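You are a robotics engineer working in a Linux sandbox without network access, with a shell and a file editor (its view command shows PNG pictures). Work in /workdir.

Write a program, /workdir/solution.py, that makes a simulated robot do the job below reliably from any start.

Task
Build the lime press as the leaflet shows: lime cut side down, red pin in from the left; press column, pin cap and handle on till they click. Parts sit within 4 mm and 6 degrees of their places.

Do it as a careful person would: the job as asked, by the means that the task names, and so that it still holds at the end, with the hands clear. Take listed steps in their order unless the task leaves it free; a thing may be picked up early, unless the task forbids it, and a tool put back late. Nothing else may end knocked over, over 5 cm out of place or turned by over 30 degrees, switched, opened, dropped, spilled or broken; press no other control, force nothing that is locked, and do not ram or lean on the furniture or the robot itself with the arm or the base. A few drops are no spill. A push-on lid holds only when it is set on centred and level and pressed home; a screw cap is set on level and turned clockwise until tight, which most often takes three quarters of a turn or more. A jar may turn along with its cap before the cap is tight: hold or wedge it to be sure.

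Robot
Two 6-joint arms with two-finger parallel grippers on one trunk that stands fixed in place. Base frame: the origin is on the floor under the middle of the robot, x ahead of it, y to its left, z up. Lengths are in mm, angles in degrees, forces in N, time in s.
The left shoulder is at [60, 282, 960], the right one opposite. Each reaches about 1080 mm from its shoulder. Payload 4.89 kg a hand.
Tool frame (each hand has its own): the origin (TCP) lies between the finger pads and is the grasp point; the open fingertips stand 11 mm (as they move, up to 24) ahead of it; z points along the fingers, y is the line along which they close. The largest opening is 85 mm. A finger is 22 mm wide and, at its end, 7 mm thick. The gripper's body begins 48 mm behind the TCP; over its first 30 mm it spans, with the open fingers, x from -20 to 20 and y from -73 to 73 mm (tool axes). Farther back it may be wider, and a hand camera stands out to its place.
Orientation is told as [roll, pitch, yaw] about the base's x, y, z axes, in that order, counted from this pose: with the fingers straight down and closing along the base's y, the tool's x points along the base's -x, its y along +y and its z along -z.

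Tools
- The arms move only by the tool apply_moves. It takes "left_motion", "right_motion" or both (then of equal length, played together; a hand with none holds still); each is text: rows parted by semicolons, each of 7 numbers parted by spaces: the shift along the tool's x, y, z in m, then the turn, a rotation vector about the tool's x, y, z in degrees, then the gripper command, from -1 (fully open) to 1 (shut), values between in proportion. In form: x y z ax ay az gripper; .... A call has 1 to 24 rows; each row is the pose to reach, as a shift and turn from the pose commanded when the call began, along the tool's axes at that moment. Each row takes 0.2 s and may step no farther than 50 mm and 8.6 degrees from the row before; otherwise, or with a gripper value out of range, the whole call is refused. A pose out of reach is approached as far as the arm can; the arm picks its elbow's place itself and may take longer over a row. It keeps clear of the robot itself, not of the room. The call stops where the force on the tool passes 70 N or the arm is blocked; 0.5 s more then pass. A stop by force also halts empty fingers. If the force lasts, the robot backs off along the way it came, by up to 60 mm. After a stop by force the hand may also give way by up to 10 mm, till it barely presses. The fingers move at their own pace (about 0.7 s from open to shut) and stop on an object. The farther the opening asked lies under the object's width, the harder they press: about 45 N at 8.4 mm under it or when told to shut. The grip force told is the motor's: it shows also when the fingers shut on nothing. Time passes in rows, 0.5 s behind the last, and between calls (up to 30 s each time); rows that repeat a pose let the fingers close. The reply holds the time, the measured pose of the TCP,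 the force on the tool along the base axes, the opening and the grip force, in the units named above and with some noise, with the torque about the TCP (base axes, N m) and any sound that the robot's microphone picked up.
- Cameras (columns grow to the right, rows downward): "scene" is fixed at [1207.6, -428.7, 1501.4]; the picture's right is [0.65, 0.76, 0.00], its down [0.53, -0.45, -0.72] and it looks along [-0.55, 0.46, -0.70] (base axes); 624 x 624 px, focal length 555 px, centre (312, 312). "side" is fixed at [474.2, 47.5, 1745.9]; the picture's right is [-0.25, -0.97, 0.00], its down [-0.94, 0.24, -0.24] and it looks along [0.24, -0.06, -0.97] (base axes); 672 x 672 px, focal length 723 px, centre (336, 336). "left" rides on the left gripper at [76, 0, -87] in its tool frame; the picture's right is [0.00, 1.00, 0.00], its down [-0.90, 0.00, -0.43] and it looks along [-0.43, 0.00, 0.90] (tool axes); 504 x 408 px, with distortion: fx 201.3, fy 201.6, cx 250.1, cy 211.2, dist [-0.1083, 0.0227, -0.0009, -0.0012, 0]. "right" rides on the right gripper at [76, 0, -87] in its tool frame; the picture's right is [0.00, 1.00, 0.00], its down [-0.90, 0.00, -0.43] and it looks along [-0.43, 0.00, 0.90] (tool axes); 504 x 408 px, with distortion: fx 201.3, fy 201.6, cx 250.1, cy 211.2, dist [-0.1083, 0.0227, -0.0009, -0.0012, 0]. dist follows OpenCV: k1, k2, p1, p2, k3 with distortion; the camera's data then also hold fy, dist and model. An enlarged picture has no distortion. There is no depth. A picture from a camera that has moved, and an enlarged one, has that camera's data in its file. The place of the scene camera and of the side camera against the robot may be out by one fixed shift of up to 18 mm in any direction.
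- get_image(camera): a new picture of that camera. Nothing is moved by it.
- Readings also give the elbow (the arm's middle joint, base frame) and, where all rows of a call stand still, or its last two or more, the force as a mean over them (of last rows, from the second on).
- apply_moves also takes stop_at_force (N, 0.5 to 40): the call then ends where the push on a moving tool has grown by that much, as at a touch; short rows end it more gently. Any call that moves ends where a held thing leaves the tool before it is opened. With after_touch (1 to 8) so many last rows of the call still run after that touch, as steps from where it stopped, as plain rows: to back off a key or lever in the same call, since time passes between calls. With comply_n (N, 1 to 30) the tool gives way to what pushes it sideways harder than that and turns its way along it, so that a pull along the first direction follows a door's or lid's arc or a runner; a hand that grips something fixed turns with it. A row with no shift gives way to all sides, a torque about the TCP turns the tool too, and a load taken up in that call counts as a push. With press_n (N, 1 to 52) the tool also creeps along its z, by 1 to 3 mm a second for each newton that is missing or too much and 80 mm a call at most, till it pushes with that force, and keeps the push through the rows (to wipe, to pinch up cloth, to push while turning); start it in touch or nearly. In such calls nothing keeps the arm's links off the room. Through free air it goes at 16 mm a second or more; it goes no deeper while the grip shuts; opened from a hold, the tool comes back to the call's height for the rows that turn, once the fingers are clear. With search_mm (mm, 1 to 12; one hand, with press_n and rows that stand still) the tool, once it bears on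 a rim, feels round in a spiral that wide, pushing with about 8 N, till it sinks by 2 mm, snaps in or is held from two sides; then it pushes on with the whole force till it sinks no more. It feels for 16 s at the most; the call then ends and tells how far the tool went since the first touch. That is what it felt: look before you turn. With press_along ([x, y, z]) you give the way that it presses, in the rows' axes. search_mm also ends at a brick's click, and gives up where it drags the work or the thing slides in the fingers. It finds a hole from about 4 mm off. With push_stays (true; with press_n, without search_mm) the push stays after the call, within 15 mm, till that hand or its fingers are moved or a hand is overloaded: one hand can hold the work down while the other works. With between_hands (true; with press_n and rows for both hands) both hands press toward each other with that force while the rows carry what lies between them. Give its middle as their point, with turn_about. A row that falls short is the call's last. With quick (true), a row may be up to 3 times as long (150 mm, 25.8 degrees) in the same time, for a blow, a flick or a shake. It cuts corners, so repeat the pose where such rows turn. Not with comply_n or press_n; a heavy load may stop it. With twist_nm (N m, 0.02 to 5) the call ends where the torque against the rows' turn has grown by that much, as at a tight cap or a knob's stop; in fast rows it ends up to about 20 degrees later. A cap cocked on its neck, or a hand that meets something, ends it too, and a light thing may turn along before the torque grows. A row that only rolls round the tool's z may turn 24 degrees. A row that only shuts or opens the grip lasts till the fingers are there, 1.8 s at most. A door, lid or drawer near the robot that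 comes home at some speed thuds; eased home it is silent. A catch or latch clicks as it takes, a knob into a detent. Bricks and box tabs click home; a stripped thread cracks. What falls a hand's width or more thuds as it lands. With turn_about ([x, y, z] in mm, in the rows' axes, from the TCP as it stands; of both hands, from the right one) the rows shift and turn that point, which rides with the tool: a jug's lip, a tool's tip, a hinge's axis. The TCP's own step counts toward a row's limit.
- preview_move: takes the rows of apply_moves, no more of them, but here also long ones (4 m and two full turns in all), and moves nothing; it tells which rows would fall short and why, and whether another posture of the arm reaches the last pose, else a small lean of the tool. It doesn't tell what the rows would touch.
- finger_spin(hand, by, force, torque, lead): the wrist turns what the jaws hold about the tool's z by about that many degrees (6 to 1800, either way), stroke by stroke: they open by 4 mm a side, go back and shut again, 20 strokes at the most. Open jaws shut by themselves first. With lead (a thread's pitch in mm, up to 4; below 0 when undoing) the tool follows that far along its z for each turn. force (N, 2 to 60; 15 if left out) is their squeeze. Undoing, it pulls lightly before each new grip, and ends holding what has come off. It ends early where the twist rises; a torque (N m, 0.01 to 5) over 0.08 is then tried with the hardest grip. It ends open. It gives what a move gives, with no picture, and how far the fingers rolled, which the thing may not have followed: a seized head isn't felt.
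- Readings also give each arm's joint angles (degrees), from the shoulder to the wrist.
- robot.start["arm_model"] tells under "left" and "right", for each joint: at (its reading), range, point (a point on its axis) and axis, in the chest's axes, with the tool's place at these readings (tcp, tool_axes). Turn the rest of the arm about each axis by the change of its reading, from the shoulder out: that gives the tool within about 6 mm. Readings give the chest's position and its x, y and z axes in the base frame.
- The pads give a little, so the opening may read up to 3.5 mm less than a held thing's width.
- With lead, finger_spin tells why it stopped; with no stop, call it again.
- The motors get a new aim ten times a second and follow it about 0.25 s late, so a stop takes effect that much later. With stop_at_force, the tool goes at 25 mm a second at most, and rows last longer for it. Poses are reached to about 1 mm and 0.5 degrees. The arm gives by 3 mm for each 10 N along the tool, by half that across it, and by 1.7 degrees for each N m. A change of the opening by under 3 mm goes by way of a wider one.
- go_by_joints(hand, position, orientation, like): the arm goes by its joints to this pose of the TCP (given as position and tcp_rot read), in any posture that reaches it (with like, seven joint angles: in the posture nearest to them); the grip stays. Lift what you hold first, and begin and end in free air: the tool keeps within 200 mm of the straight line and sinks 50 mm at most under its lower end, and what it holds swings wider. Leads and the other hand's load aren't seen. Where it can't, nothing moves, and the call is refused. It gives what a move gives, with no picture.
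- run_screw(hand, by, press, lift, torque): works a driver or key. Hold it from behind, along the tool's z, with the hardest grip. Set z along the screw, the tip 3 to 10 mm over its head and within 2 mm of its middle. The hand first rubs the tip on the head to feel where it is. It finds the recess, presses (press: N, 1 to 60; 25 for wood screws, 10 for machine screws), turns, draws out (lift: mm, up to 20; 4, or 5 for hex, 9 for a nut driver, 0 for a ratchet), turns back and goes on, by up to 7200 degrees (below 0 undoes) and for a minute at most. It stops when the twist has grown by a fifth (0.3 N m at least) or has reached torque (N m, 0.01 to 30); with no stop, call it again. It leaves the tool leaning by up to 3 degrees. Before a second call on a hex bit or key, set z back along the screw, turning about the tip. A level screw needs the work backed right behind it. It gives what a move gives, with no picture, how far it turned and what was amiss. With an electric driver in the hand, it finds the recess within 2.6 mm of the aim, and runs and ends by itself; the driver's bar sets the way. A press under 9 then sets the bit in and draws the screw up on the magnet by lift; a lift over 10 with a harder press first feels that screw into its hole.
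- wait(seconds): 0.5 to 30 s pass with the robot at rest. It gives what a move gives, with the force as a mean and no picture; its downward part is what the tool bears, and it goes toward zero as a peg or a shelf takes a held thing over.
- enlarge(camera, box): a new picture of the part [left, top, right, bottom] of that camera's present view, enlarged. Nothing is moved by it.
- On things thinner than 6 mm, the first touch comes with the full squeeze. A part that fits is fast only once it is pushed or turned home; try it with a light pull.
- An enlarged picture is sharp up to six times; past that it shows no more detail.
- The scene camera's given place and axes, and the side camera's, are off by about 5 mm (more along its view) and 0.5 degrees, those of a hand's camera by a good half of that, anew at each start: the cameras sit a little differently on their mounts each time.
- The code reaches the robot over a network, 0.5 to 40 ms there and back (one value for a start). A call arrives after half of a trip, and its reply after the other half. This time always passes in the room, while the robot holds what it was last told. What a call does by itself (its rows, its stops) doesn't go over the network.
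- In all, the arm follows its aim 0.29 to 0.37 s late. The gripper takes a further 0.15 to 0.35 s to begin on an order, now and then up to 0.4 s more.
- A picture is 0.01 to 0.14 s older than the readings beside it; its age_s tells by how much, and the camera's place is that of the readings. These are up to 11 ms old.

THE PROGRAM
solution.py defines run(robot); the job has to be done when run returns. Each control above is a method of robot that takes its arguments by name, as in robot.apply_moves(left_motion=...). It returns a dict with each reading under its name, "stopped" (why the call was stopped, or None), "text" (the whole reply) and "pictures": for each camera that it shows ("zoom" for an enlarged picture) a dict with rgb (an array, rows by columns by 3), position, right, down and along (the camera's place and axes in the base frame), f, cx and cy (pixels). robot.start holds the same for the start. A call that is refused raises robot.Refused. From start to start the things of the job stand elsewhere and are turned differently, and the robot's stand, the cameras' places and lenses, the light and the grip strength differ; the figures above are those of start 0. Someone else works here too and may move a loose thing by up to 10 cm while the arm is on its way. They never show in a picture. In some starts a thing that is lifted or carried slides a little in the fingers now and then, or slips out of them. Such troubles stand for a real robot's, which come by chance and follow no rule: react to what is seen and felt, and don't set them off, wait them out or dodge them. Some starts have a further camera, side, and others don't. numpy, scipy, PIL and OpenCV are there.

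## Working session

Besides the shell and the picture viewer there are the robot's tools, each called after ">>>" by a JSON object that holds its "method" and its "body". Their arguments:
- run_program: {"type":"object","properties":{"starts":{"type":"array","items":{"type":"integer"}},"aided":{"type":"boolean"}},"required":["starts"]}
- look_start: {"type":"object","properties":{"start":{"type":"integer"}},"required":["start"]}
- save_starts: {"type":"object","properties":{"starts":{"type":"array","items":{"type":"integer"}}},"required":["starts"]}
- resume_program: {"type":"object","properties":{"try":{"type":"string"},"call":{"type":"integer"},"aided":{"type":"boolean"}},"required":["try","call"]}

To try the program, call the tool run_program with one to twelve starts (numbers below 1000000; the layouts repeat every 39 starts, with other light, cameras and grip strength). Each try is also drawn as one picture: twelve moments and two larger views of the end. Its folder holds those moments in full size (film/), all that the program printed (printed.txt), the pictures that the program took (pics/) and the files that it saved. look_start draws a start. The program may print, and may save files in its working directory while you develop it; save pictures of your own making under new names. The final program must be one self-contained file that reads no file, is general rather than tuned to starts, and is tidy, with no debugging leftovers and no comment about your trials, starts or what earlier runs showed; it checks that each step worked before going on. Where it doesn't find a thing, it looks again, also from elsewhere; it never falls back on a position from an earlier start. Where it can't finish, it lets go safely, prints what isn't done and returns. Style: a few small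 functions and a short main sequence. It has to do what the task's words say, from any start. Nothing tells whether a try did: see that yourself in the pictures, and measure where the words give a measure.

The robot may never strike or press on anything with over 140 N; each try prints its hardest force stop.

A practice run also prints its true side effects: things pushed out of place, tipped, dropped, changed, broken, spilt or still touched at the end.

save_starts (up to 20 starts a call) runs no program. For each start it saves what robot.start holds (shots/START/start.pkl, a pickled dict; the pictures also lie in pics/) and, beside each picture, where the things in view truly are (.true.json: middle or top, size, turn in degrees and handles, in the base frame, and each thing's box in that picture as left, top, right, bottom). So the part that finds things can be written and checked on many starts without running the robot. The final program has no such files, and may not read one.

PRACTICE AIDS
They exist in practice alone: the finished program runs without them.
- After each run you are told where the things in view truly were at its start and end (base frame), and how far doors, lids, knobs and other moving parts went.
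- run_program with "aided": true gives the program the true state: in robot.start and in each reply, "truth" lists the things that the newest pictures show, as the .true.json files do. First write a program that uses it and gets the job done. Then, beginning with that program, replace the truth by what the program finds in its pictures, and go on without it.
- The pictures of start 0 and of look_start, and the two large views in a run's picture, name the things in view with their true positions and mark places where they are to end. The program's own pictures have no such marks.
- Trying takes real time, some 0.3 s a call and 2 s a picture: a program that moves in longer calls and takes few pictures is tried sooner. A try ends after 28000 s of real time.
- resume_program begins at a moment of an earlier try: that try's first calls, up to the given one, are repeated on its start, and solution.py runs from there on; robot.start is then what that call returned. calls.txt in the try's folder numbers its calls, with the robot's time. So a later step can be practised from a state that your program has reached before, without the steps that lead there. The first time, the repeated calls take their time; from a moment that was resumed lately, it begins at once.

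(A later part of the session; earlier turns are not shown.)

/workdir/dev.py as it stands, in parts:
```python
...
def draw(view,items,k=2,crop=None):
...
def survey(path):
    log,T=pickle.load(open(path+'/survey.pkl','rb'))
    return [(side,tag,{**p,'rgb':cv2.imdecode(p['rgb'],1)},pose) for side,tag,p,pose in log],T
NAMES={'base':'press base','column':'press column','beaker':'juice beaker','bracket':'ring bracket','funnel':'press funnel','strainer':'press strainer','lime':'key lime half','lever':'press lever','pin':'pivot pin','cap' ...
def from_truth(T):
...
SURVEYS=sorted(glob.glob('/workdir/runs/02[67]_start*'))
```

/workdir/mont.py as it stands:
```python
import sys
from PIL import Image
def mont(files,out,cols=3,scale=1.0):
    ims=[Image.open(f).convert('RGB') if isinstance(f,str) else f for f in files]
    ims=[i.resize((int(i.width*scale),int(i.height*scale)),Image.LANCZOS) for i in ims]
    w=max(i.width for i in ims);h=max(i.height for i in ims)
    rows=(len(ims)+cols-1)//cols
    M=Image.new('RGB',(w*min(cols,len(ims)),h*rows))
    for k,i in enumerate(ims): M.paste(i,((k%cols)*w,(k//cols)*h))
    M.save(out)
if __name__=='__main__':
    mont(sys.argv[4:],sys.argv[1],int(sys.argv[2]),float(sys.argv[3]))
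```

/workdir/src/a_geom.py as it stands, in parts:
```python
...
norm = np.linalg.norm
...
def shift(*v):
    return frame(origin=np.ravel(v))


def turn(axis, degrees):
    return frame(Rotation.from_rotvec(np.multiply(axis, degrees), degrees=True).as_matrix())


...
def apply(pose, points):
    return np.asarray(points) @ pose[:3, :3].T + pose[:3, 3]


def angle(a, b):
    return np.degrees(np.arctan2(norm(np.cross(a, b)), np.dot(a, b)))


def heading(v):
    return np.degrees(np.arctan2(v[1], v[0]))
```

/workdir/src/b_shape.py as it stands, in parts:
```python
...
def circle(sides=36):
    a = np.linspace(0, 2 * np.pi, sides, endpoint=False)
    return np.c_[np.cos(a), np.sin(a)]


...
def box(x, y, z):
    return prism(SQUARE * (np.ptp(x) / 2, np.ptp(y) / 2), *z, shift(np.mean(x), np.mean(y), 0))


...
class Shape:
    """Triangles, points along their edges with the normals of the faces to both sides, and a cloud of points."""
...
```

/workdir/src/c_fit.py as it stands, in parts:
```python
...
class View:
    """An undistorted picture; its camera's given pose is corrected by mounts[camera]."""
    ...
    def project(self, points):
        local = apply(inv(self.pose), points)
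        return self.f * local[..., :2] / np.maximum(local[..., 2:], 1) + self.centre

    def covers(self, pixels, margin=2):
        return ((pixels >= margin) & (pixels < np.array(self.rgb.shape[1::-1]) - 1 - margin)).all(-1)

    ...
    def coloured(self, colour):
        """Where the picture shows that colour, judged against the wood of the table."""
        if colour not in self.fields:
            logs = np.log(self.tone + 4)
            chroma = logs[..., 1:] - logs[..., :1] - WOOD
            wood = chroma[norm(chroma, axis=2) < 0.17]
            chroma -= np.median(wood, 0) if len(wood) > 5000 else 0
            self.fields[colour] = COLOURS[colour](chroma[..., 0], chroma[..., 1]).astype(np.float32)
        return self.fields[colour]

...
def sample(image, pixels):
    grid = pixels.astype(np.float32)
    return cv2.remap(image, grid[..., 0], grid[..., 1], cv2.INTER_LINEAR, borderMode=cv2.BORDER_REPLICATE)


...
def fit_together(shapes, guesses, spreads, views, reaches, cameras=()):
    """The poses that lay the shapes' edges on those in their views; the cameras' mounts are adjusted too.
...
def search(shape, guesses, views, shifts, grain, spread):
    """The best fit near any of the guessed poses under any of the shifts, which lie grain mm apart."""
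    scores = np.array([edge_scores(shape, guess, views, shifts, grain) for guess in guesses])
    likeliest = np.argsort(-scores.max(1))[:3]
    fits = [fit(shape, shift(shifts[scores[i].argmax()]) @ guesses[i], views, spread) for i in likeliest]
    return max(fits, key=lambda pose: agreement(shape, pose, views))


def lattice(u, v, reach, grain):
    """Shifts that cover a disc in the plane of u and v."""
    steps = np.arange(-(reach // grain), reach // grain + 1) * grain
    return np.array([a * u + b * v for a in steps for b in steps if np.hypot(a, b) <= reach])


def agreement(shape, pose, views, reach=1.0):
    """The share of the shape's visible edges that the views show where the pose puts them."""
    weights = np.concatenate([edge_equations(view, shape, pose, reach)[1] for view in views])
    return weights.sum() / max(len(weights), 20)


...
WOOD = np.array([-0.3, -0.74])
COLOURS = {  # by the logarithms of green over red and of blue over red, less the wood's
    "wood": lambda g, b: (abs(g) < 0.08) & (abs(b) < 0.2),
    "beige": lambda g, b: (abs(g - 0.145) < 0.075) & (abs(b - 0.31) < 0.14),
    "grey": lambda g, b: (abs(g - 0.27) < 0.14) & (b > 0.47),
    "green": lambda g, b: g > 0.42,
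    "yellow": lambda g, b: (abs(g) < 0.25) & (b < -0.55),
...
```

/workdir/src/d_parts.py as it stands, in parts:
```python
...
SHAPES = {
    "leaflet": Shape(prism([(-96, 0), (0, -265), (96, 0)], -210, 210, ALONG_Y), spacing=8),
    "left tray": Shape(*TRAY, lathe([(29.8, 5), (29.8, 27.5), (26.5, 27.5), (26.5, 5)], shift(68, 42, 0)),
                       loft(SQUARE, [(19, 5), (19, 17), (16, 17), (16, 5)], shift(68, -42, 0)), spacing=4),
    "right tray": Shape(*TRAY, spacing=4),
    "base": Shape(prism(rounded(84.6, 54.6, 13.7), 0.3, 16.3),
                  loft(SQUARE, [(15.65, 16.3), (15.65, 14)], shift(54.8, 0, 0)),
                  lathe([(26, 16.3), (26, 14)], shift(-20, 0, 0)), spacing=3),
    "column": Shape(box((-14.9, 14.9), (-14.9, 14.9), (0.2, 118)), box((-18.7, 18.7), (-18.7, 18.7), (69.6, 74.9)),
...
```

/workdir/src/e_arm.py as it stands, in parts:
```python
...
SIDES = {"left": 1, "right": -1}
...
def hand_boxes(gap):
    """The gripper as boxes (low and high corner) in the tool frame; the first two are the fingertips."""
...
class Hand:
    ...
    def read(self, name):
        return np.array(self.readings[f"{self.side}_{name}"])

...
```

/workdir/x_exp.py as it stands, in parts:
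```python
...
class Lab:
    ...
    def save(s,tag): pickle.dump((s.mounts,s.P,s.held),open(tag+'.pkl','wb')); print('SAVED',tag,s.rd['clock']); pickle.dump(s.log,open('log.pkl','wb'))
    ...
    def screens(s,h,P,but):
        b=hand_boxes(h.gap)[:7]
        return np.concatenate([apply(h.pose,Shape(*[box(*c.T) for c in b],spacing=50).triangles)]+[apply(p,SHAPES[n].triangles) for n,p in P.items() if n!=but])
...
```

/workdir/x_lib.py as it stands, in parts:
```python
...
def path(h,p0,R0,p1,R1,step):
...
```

View /workdir/v/a.png

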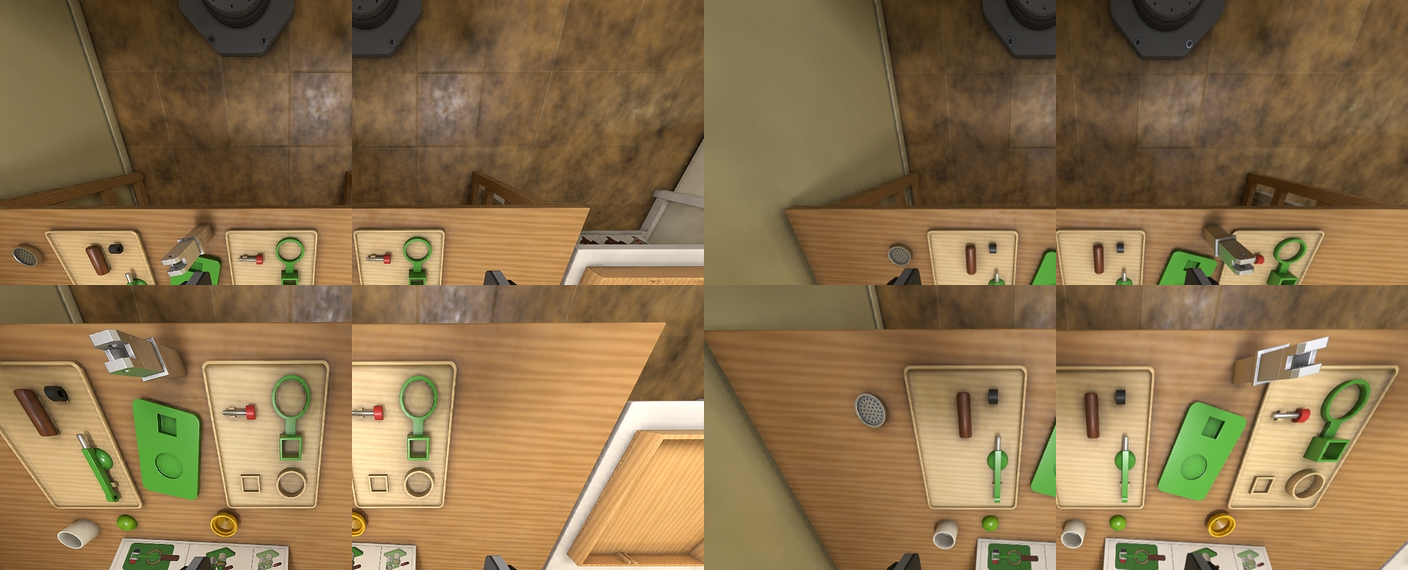

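```bash
cd /workdir && cat > t8.py <<'E'
from dev import *
import time
def test(path):
    log,T=survey(path); P=from_truth(T); out=path[-8:]
    HS=Shape(*[box(*c.T) for c in hand_boxes(85)[:6]],spacing=50).triangles
    for label,tags,names in (('base',('base',),['base']),('all',('base','bracket','lever'),['base','bracket','lever']),('all+',('base','bracket','lever','pin','handle'),['base','bracket','lever','pin','handle']),('wide',('wide','survey'),['base','bracket','lever','left tray','right tray'])):
        M={'left':np.zeros(6),'right':np.zeros(6)}; t0=time.time()
        V=[(t,View(s,p,M,apply(q,HS))) for s,t,p,q in log if t in tags]
        vs=[[v for t,v in V if t in(n,'wide','survey')] for n in names]
        sp=[(4,4,8,0,0,3) if n!='lever' else (4,4,8,2,2,3) for n in names]
        Q=fit_together([SHAPES[n] for n in names],[P[n] for n in names],sp,vs,(10,8,6,4,3,2,1.5,1,1,.7,.7,.7),SIDES)
        out+=f'\n  {label:5s} dz {np.array([(q-P[n])[2,3] for q,n in zip(Q,names)])} L {M["left"]} R {M["right"]} {agreement(SHAPES["base"],Q[0],vs[0]):.2f} {time.time()-t0:.1f}s'
    return out
from multiprocessing import Pool
for o in Pool(2).imap(test,[s for s in SURVEYS if '026' in s]): print(o)
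E
OMP_NUM_THREADS=1 python3 t8.py
```

```text
_start42
  base  dz [0.71] L [-0.02  0.75  2.2  -0.19  0.04 -0.06] R [ 0.42  0.97 -3.94 -0.1  -0.26 -0.44] 0.58 0.7s
  all   dz [ 0.68 -0.34 -0.6 ] L [-0.26  0.65  2.36 -0.2   0.08 -0.06] R [ 0.34  1.28 -3.81 -0.05 -0.24 -0.48] 0.57 1.9s
  all+  dz [ 0.67 -0.36 -0.52 -0.24  0.23] L [-0.26  0.61  2.37 -0.21  0.08 -0.06] R [ 0.31  1.41 -3.78 -0.03 -0.24 -0.49] 0.57 2.2s
  wide  dz [ 1.54  1.65  1.04 -1.07 -1.79] L [ 0.96  0.52  1.4  -0.38 -0.2   0.25] R [ 0.35  2.08 -4.74 -0.02 -0.32 -0.07] 0.60 3.9s
_start50
  base  dz [0.82] L [ 2.5  -2.75 -4.18 -0.31 -0.34  0.27] R [ 4.    1.88  7.42 -0.04  0.01  0.28] 0.65 0.7s
  all   dz [ 0.79 -0.02  1.1 ] L [ 1.5  -3.1  -4.31 -0.37 -0.14  0.21] R [ 3.87  1.94  7.39 -0.03  0.02  0.35] 0.63 2.1s
  all+  dz [ 0.75 -0.05  0.59 -0.43  0.36] L [ 1.47 -3.14 -4.27 -0.38 -0.14  0.21] R [3.79 2.27 7.44 0.04 0.04 0.32] 0.63 2.8s
  wide  dz [ 1.23  0.46 -0.12 -1.25 -1.97] L [ 1.36 -2.48 -4.87 -0.33 -0.08  0.06] R [ 3.9   1.75  5.38 -0.18  0.07 -0.05] 0.65 4.9s
_start53
  base  dz [0.68] L [ 2.64 -1.46  0.53  0.19 -0.57  0.43] R [-0.31 -2.75 -2.62 -0.3   0.05  0.7 ] 0.58 0.7s
  all   dz [ 0.6  -0.16 -0.45] L [ 1.85 -2.15  0.34  0.08 -0.35  0.25] R [-0.62 -1.95 -2.48 -0.17  0.09  0.73] 0.56 1.7s
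  all+  dz [ 0.62 -0.17 -0.4  -0.66 -0.08] L [ 1.91 -2.1   0.34  0.08 -0.36  0.24] R [-0.82 -1.82 -2.49 -0.15  0.12  0.73] 0.56 2.3s
  wide  dz [-0.11 -1.05 -0.3  -2.69 -2.73] L [ 1.21 -1.82  1.09  0.19 -0.26  0.11] R [-1.67 -2.62 -1.86 -0.23  0.35  0.5 ] 0.65 4.4s
_start59
  base  dz [0.71] L [-3.76 -1.37  6.24 -0.02  0.39 -0.47] R [-2.81 -1.08 -0.02 -0.    0.38  0.05] 0.66 0.6s
  all   dz [ 0.78 -0.42 -0.08] L [-2.98 -2.2   6.17 -0.18  0.28 -0.48] R [-2.52 -0.81 -0.04  0.03  0.32  0.03] 0.65 1.5s
  all+  dz [ 0.8  -0.4  -0.07 -0.3   0.36] L [-2.98 -2.19  6.15 -0.18  0.28 -0.48] R [-2.34 -0.54 -0.04  0.08  0.29  0.01] 0.65 2.1s
  wide  dz [ 0.08 -0.41 -0.35 -2.85 -2.53] L [-2.3  -2.05  6.26 -0.18  0.05 -0.16] R [-1.92 -0.25  0.23  0.2   0.13  0.37] 0.67 4.1s
_start66
  base  dz [1.17] L [-0.24  0.72  3.67 -0.18 -0.44  0.2 ] R [ 0.44 -0.54  0.52  0.24 -0.14  0.13] 0.60 0.7s
  all   dz [ 1.09  0.45 -0.37] L [-0.69  0.11  3.75 -0.25 -0.36  0.13] R [ 0.39 -0.39  0.53  0.26 -0.12  0.07] 0.58 1.8s
  all+  dz [ 1.06  0.4  -0.36  0.09 -0.07] L [-0.73  0.06  3.82 -0.26 -0.35  0.12] R [ 0.34 -0.36  0.56  0.27 -0.1   0.05] 0.58 2.8s
  wide  dz [ 1.89  1.73  1.3  -0.74 -1.64] L [-0.67  0.8   2.37 -0.31 -0.33  0.08] R [-0.01  0.09 -0.99  0.17 -0.05  0.1 ] 0.65 3.7s
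_start69
  base  dz [0.76] L [-1.9   3.53  0.57  0.08  0.15 -0.24] R [-0.45 -2.58 -6.77  0.02  0.25 -0.51] 0.61 0.7s
  all   dz [ 0.71  0.04 -0.42] L [-1.5   3.77  0.82  0.12  0.04 -0.11] R [-0.35 -2.84 -6.58 -0.01  0.23 -0.55] 0.61 1.7s
  all+  dz [ 0.71  0.02 -0.4  -0.2   0.2 ] L [-1.46  3.82  0.81  0.13  0.04 -0.11] R [-0.2  -2.79 -6.59 -0.    0.21 -0.55] 0.61 2.3s
  wide  dz [ 0.27 -0.42 -0.31 -2.42 -1.89] L [-1.13  3.98  0.96  0.14 -0.04 -0.07] R [-0.24 -3.05 -6.07  0.    0.16 -0.35] 0.64 3.9s
```

```bash
cd /workdir && cp -r src old/src2 && python3 - <<'E'
import re
p='src/d_parts.py'; s=open(p).read()
s=s.replace('0.3, 16.3),','0.6, 17),').replace('[(15.65, 16.3), (15.65, 14)]','[(15.65, 17), (15.65, 14.5)]').replace('[(26, 16.3), (26, 14)]','[(26, 17), (26, 14.5)]')
open(p,'w').write(s)
p='src/c_fit.py'; s=open(p).read()
s=s.replace('''            chroma -= np.median(wood, 0) if len(wood) > 5000 else 0
            self.fields[colour] = COLOURS[colour](chroma[..., 0], chroma[..., 1]).astype(np.float32)
''','''            wood = norm(chroma, axis=2) < 0.17
            chroma -= np.median(chroma[wood], 0) if wood.sum() > 5000 else 0
            light = logs[..., 0] - np.median(logs[wood, 0] if wood.sum() > 5000 else logs[..., 0])
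            self.fields[colour] = COLOURS[colour](chroma[..., 0], chroma[..., 1], light).astype(np.float32)
''').replace('''            wood = chroma[norm(chroma, axis=2) < 0.17]
''','')
s=s[:s.index('COLOURS = {')]+'''COLOURS = {  # by the logarithms of green over red, of blue over red and of red, each less the wood's
    "wood": lambda g, b, r: (abs(g) < 0.08) & (abs(b) < 0.2),
    "paper": lambda g, b, r: (g > 0.2) | (b > 0.45),
    "beige": lambda g, b, r: (abs(g - 0.145) < 0.075) & (abs(b - 0.31) < 0.14),
    "grey": lambda g, b, r: (abs(g - 0.27) < 0.14) & (b > 0.47) & (r > -1),
    "black": lambda g, b, r: (abs(g - 0.25) < 0.2) & (b > 0.35) & (r < -0.7),
    "green": lambda g, b, r: g > 0.42,
    "yellow": lambda g, b, r: (abs(g) < 0.25) & (b < -0.55),
    "red": lambda g, b, r: 0.4 * b - g > 0.28,
    "brown": lambda g, b, r: abs(0.4 * b - g - 0.2) < 0.12,
}
'''
open(p,'w').write(s)
E
cat > src/f_find.py <<'E'


# ---------------------------------------------------------------- finding things

class Looks(NamedTuple):
    colour: str
    heart: tuple  # a point in the midst of that colour
    extent: tuple  # how far the colour goes from there, along the thing's x and y
    headings: range  # in which it may stand, as far as they look different
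    spread: tuple  # how far a first guess may be off, in the thing's axes


ANY, ROUND, FLAT = range(0, 360, 10), range(1), (8, 8, 3, 0, 0, 8)
LOOKS = {
    "base": Looks("green", (0, 0, 14), (85, 55), ANY, (8, 8, 10, 0, 0, 8)),
    "leaflet": Looks("paper", (-72, 0, 0), (26, 212), range(-36, 37, 3), (0.3, 0.3, 0, 0, 0, 0.05)),
    "left tray": Looks("beige", (0, 0, 5), (130, 100), range(0, 360, 6), FLAT),
    "right tray": Looks("beige", (0, 0, 5), (130, 100), range(-90, 90, 6), FLAT),
    "bracket": Looks("green", (-44, 0, 9), (65, 32), ANY, FLAT),
    "lever": Looks("green", (-47, 0, -3), (58, 22), ANY, (8, 8, 3, 0, 2, 8)),
    "lime": Looks("green", (0, 0, 12), (22, 22), ROUND, (8, 8, 3, 0, 0, 0)),
    "funnel": Looks("yellow", (0, 0, 20), (30, 30), ROUND, (8, 8, 4, 10, 10, 0)),
    "pin": Looks("red", (0, 7, 0), (11, 8), ANY, FLAT),
    "handle": Looks("brown", (-35, 0, 0), (36, 12), ANY, FLAT),
    "cap": Looks("black", (0, -8, 0), (11, 9), range(0, 360, 15), FLAT),
    "strainer": Looks("grey", (0, 0, 10), (26, 26), ROUND, (8, 8, 3, 0, 0, 0)),
    "beaker": Looks("grey", (0, 0, 30), (25, 25), ROUND, (8, 8, 3, 0, 0, 0)),
    "column": Looks("grey", (0, 0, 138), (15, 15), range(0, 180, 10), FLAT),
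}
GRAIN = 4


def resting(name):
    """The poses in which the thing may rest, with its heart over the origin."""
    looks, points = LOOKS[name], SHAPES[name].points
    poses = [turn(Z, a) for a in looks.headings]
    if name == "funnel":
        poses += [turn(Z, a) @ turn(Y, 30) for a in range(0, 360, 30)]
    return [shift(*-apply(pose, looks.heart)[:2], -apply(pose, points)[:, 2].min()) @ pose for pose in poses]


def colour_map(views, colour, grid, known):
    """For each point of the grid, the share of the views that show the colour there, known things aside."""
    total, count = 0, 0.3
    claimed = [apply(pose, SHAPES[name].points) for name, pose in known.items()
               if LOOKS[name].colour == colour or name == "leaflet"]
    for view in views:
        free = np.ones(view.rgb.shape[:2], np.float32)
        for points in [*claimed, *view.screens[:FINGER_TRIANGLES]]:
            cv2.fillConvexPoly(free, cv2.convexHull(view.project(points).clip(-5000, 5000).astype(np.int32)), 0)
        pixels = view.project(grid)
        weight = sample(cv2.erode(free, np.ones((7, 7))), pixels) * view.covers(pixels)
        total, count = total + sample(view.coloured(colour), pixels) * weight, count + 0.7 * weight + 0.3 * view.covers(pixels)
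    return total / count


def stencil(marks):
    """Weights that add up a map under the marks and take off some of what lies round them."""
    cells = np.round(marks[:, :2] / GRAIN).astype(int)
    half = abs(cells).max() + 7
    under = np.zeros((2 * half + 1,) * 2, np.float32)
    under[tuple((cells + half).T)] = 1
    under = cv2.morphologyEx(under, cv2.MORPH_CLOSE, np.ones((5, 5)))
    around = cv2.dilate(under, np.ones((9, 9))) - cv2.dilate(under, np.ones((3, 3)))
    return under / under.sum() - 0.7 * around / around.sum()


def candidates(name, views, area, floor, known):
    """The likeliest places of the thing by its colour, each as a score and a few poses."""
    looks, cloud, poses = LOOKS[name], SHAPES[name].cloud, resting(name)
    marks, size = cloud[(abs(cloud - looks.heart) < (*looks.extent, 25)).all(1)], norm(looks.extent)
    axes = [np.arange(low - size - 16, high + size + 16, GRAIN) for low, high in area]
    spots = np.stack(np.meshgrid(*axes, [floor], indexing="ij"), -1)[:, :, 0]
    shown = colour_map(views, looks.colour, spots + Z * apply(poses[0], looks.heart)[2], known).astype(np.float32)
    scores = np.array([cv2.filter2D(shown, -1, stencil(apply(pose, marks))) for pose in poses])
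    within = ((spots[..., :2] > np.min(area, 1)) & (spots[..., :2] < np.max(area, 1))).all(2)
    spots, scores = spots[within], scores[:, within]
    enough = max(0.07, scores.max() * (0.8 if size > 60 else 0.4))
    for _ in range(6):
        near = norm(spots - spots[scores.max(0).argmax()], axis=1) < max(25, size)
        best = scores[:, near].max(1)
        if best.max() > enough:
            likely = np.flatnonzero(best >= (1 if name == "leaflet" else 0.8) * best.max())
            yield best.max(), [shift(spots[near][scores[i, near].argmax()]) @ poses[i] for i in likely]
        scores[:, near] = 0


def find(name, views, area, floors, known):
    """Where in the area (ranges of x and y), at about one of these heights, the views show the thing, or None."""
    shape, looks, found = SHAPES[name], LOOKS[name], []
    places = sorted((c for floor in floors for c in candidates(name, views, area, floor, known)), key=lambda c: -c[0])
    if name == "leaflet":
        DEBUG.append([(0,round(float(c[0]),2)) for c in places])
        return places[0][1][0] if places and places[0][0] > 0.25 else None
    for colour, guesses in places[:6]:
        heart = apply(guesses[0], looks.heart)
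        near = sorted((v for v in views if v.covers(v.project(heart), 10)), key=lambda v: norm(v.pose[:3, 3] - heart))
        if near and colour > 1.5 * max((score for score, _ in found), default=0) ** 2:
            pose = search(shape, guesses, near[:4], lattice(X, Y, 12, 3), 3, looks.spread)
            found.append((agreement(shape, pose, near[:4], 2) * colour ** 0.5, pose))
    score, pose = max(found, key=lambda pair: pair[0], default=(0, None))
    DEBUG.append([(round(float(f[0]),2),round(float(c[0]),2)) for f,c in zip(found,places)])
    return pose if score > 0.1 else None
DEBUG=[]
FINGER_TRIANGLES = 96
E
cat > t7.py <<'E'
import time,sys
from dev import *
def test(path,drawit=False):
    log,T=survey(path); P=from_truth(T); M={'left':np.zeros(6),'right':np.zeros(6)}
    HS=Shape(*[box(*c.T) for c in hand_boxes(85)[:6]],spacing=50).triangles; V=[View(s,p,M,apply(q,HS)) for s,t,p,q in log[:8]]; K={}; out=path[-8:]+'\n'
    for n in LOOKS:
        t0=time.time()
        if n=='base': area,fl=((400,1100),(-300,300)),range(680,821,20)
        else:
            z=K['base'][2,3]; b=K['base'][:3,3]; fl=[z]
            if n=='leaflet': area=((b[0]+80,b[0]+400),(b[1]-150,b[1]+150))
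            elif 'tray' in n: s=1 if n[0]=='l' else -1; area=((b[0]-200,b[0]+200),sorted((b[1]+s*100,b[1]+s*350)))
            else:
                m=(K['left tray']+K['right tray'])[:3,3]/2; area=((m[0]-190,m[0]+260),(m[1]-500,m[1]+500)); fl=[z+2.5]
        p=find(n,V,area,fl,K)
        if p is None: out+=f' {n}: NONE {DEBUG[-1]}'; continue
        K[n]=p
        if n=='base':
            ns=[k for k in('base','bracket','lever') if k in P]
            K['base']=fit_together([SHAPES[k] for k in ns],[P[k] for k in ns],[(.1,.1,.1,0,0,.2)]*len(ns),[V]*len(ns),(8,6,4,3,2,2),SIDES)[0]
            if drawit: print(M)
        if n in P:
            d=apply(p,LOOKS[n].heart)-apply(P[n],LOOKS[n].heart); a=(heading(p[:3,0])-heading(P[n][:3,0])); per={'column':180,'right tray':180,'cap':180,'handle':180}.get(n,360); a=(a+per/2)%per-per/2
            if LOOKS[n].headings==ROUND: a=0
            if n=='funnel': d=apply(p,(0,0,16))-apply(P[n],(0,0,16)); a=angle(p[:3,2],Z)-T[NAMES[n]]['tilt']
            bad=norm(d)>(8 if n not in('base','leaflet') else 14) or abs(a)>7
            S=sorted(DEBUG[-1])[::-1]+[(0,0)]
            if bad or drawit: out+=f' {n}{"!!" if bad else ""}: {d.round()} {a:.0f} {DEBUG[-1]} {time.time()-t0:.1f}s\n'
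            else: out+=f' {n[:3]} {S[0][n=="leaflet"]:.2f}'+(f'/{S[1][0]:.2f}' if S[1][0]>.6*S[0][0] and n!='base' else '')
    if drawit:
        for i,v in enumerate(V): draw(v,[(SHAPES[n],p) for n,p in K.items()],k=1).save(f'v/tmp{i}.png')
    return out
if len(sys.argv)>1: print(test([p for p in SURVEYS if p.endswith('t'+sys.argv[1])][0],True))
else:
    from multiprocessing import Pool
    for o in Pool(2).imap(test,SURVEYS): print(o)
E
time OMP_NUM_THREADS=1 python3 t7.py
```

```text
_start42
 bas 0.59 lea 0.60 lef 0.44 rig 0.41 bra 0.48 lev 0.39 lim 0.70 fun 0.51 pin 0.40 han 0.45 cap 0.36 str 0.40/0.32 bea 0.40 col 0.39
_start50
 bas 0.45 leaflet!!: [ 10. -11.   0.] 0 [(0, 0.6)] 0.6s
 lef 0.45 rig 0.41 bra 0.46 lev 0.46 lim 0.60 fun 0.50 pin 0.41 han 0.46 cap 0.27/0.20 str 0.48 bea 0.33 col 0.29
_start53
 bas 0.51 leaflet!!: [ 7. 13. -0.] 0 [(0, 0.54)] 0.5s
 lef 0.46 rig 0.39 bra 0.40 lev 0.46 lim 0.27 fun 0.43 pin 0.36 han 0.47 cap 0.31 str 0.43 bea 0.17 column!!: [-253.  455.    6.] -17 [(0.16, 0.62), (0.09, 0.59), (0.11, 0.54), (0.08, 0.53), (0.08, 0.52), (0.11, 0.52)] 1.0s

_start59
 bas 0.51 lea 0.58 lef 0.41 rig 0.43 bra 0.33 lev 0.52 lim 0.67 fun 0.34 pin 0.43 han 0.48 cap 0.40 str 0.43 bea 0.39 col 0.39
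_start66
 bas 0.45 lef 0.38 rig 0.40 bra 0.44 lev 0.43 lim 0.74 fun 0.52 pin 0.40 han 0.52 cap 0.43 str 0.44/0.40 bea 0.46 col 0.31
_start69
 bas 0.45 lea 0.55 lef 0.44 rig 0.37 bra 0.34 lev 0.50 lim 0.71 fun 0.45 pin 0.36 han 0.40 cap 0.40 strainer!!: [-179. -188.   25.] 0 [(0.37, 0.69), (0.37, 0.68)] 0.5s
 beaker!!: [179. 186.   2.] 0 [(0.12, 0.34), (0.04, 0.24), (0.11, 0.23), (0.04, 0.19), (0.05, 0.18), (0.04, 0.18)] 0.5s
 column!!: [ 2. -4. -2.] 90 [(0.21, 0.58), (0.07, 0.5), (0.06, 0.47), (0.13, 0.47), (0.07, 0.47), (0.05, 0.46)] 1.7s

start102
 bas 0.38 lea 0.59 left tray!!: [ 4. -2. -8.] 0 [(0.46, 0.72)] 1.1s
 rig 0.48 bra 0.42 lev 0.33 lim 0.68 fun 0.40 pin 0.40 handle!!: [ 3. -1. -8.] -0 [(0.44, 0.62)] 0.8s
 cap 0.39 str 0.38 bea 0.39 col 0.29
start103
 bas 0.51 lea 0.57 lef 0.42 rig 0.40 bracket!!: [-5.  0.  8.] 0 [(0.38, 0.57)] 1.0s
 lev 0.41 lim 0.42 fun 0.35 pin 0.34 han 0.36/0.22 cap!!: [-3. -0.  0.] 76 [(0.23, 0.25), (0.11, 0.13)] 1.3s
 str 0.35/0.22 bea 0.34 col 0.46
start109
 bas 0.49 lea 0.63 lef 0.43 rig 0.30 bra 0.42 lev 0.48 lim 0.75 fun 0.51 pin 0.37 han 0.45 cap 0.32 str 0.34/0.22 bea 0.42 col 0.42
start110
 bas 0.53 lea 0.56 lef 0.47 rig 0.39 bra 0.47 lever!!: [-10.   5. -25.] -4 [(0.41, 0.77)] 1.1s
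 lim 0.59 funnel!!: [3. 1. 2.] -10 [(0.43, 0.71)] 1.2s
 pin 0.38 han 0.45 cap!!: [ -54. -215.   -0.] -56 [(0.23, 0.43), (0.14, 0.4), (0.14, 0.38), (0.08, 0.38), (0.12, 0.37), (0.21, 0.36)] 2.6s
 str 0.35/0.32 bea 0.42 col 0.38
start111
 bas 0.53 lea 0.62 lef 0.35 rig 0.42 bra 0.39 lev 0.48 lim 0.75 fun 0.38 pin 0.38 han 0.51 cap 0.36 str 0.47 bea 0.39 col 0.24
start116
 bas 0.62 lea 0.57 lef 0.40 rig 0.41 bra 0.38 lev 0.40 lim 0.50 fun 0.53 pin 0.36 han 0.34 cap!!: [ 2. -1. -4.] 88 [(0.1, 0.38), (0.11, 0.37), (0.15, 0.36), (0.09, 0.36), (0.23, 0.31), (0.24, 0.29)] 2.8s
 strainer!!: [-1.  2.  9.] 0 [(0.2, 0.55), (0.44, 0.54)] 0.7s
 bea 0.39 column!!: [-1.  2. -0.] -89 [(0.14, 0.61), (0.19, 0.58), (0.07, 0.51), (0.11, 0.51), (0.08, 0.5), (0.12, 0.48)] 2.0s

_start82
 bas 0.52 lea 0.63 lef 0.40 rig 0.38 bra 0.48 lev 0.37 lim 0.62 fun 0.35 pin 0.39 han 0.47 cap 0.37 str 0.36/0.30 bea 0.33 column!!: [-256.  258.   -5.] -60 [(0.1, 0.62), (0.16, 0.6), (0.09, 0.53), (0.08, 0.51), (0.1, 0.51), (0.08, 0.5)] 1.1s

_start86
 bas 0.54 lea 0.60 lef 0.44 rig 0.47 bra 0.45 lev 0.48 lim 0.63 fun 0.43 pin 0.41 han 0.48 cap 0.45 str 0.48/0.39 bea 0.51 col 0.40
_start90
 bas 0.62 lea 0.62 lef 0.42 rig 0.44 bra 0.44 lev 0.42 lim 0.44 fun 0.54 pin 0.39 han 0.47 cap 0.36 str 0.38/0.24 bea 0.46 col 0.33
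_start97
 bas 0.48 lea 0.60 lef 0.39 rig 0.38 bra 0.43 lev 0.46 lim 0.47 fun 0.42 pin 0.34 handle!!: [-3. -2.  7.] 1 [(0.4, 0.58), (0.13, 0.26)] 1.6s
 cap 0.27 strainer!!: [104. 127.   7.] 0 [(0.28, 0.74), (0.24, 0.44)] 0.4s
 bea 0.19/0.15 col 0.27
real	2m29.715s
user	4m37.057s
sys	0m1.417s
```

```bash
cd /workdir && cat > ta.py <<'E'
from dev import *
ims=[]
for st in ('53','82','116','69'):
    log,T=survey([p for p in SURVEYS if p.endswith('t'+st)][0]); P=from_truth(T); M={'left':np.zeros(6),'right':np.zeros(6)}
    HS=Shape(*[box(*c.T) for c in hand_boxes(85)[:6]],spacing=50).triangles; V=[View(s,p,M,apply(q,HS)) for s,t,p,q in log[:8]]
    m=P['left tray'][:3,3]-(0,195,0)
    g=np.stack(np.meshgrid(np.arange(m[0]-200,m[0]+280,2),np.arange(m[1]-520,m[1]+520,2),[880],indexing='ij'),-1)[:,:,0]
    K={n:p for n,p in P.items() if n not in('column',)}
    a=colour_map(V,'grey',g,K); a=np.dstack([a]*3)*255; a=a.astype(np.uint8).copy()
    c=P['column'][:3,3]; cv2.circle(a,(int((c[1]-m[1]+520)/2),int((c[0]-m[0]+200)/2)),16,(255,0,0),1)
    ims.append(Image.fromarray(a))
    best=sorted(V,key=lambda v:norm(v.project(c+Z*100)-(252,204)))[0]
    ims.append(Image.fromarray(best.rgb).resize((297,240)))
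    ims.append(Image.fromarray((best.coloured('grey')*255).astype(np.uint8)).convert('RGB').resize((297,240)))
mont(ims,'v/a.png',3,1)
E
python3 ta.py
```

```text
(no output)
```

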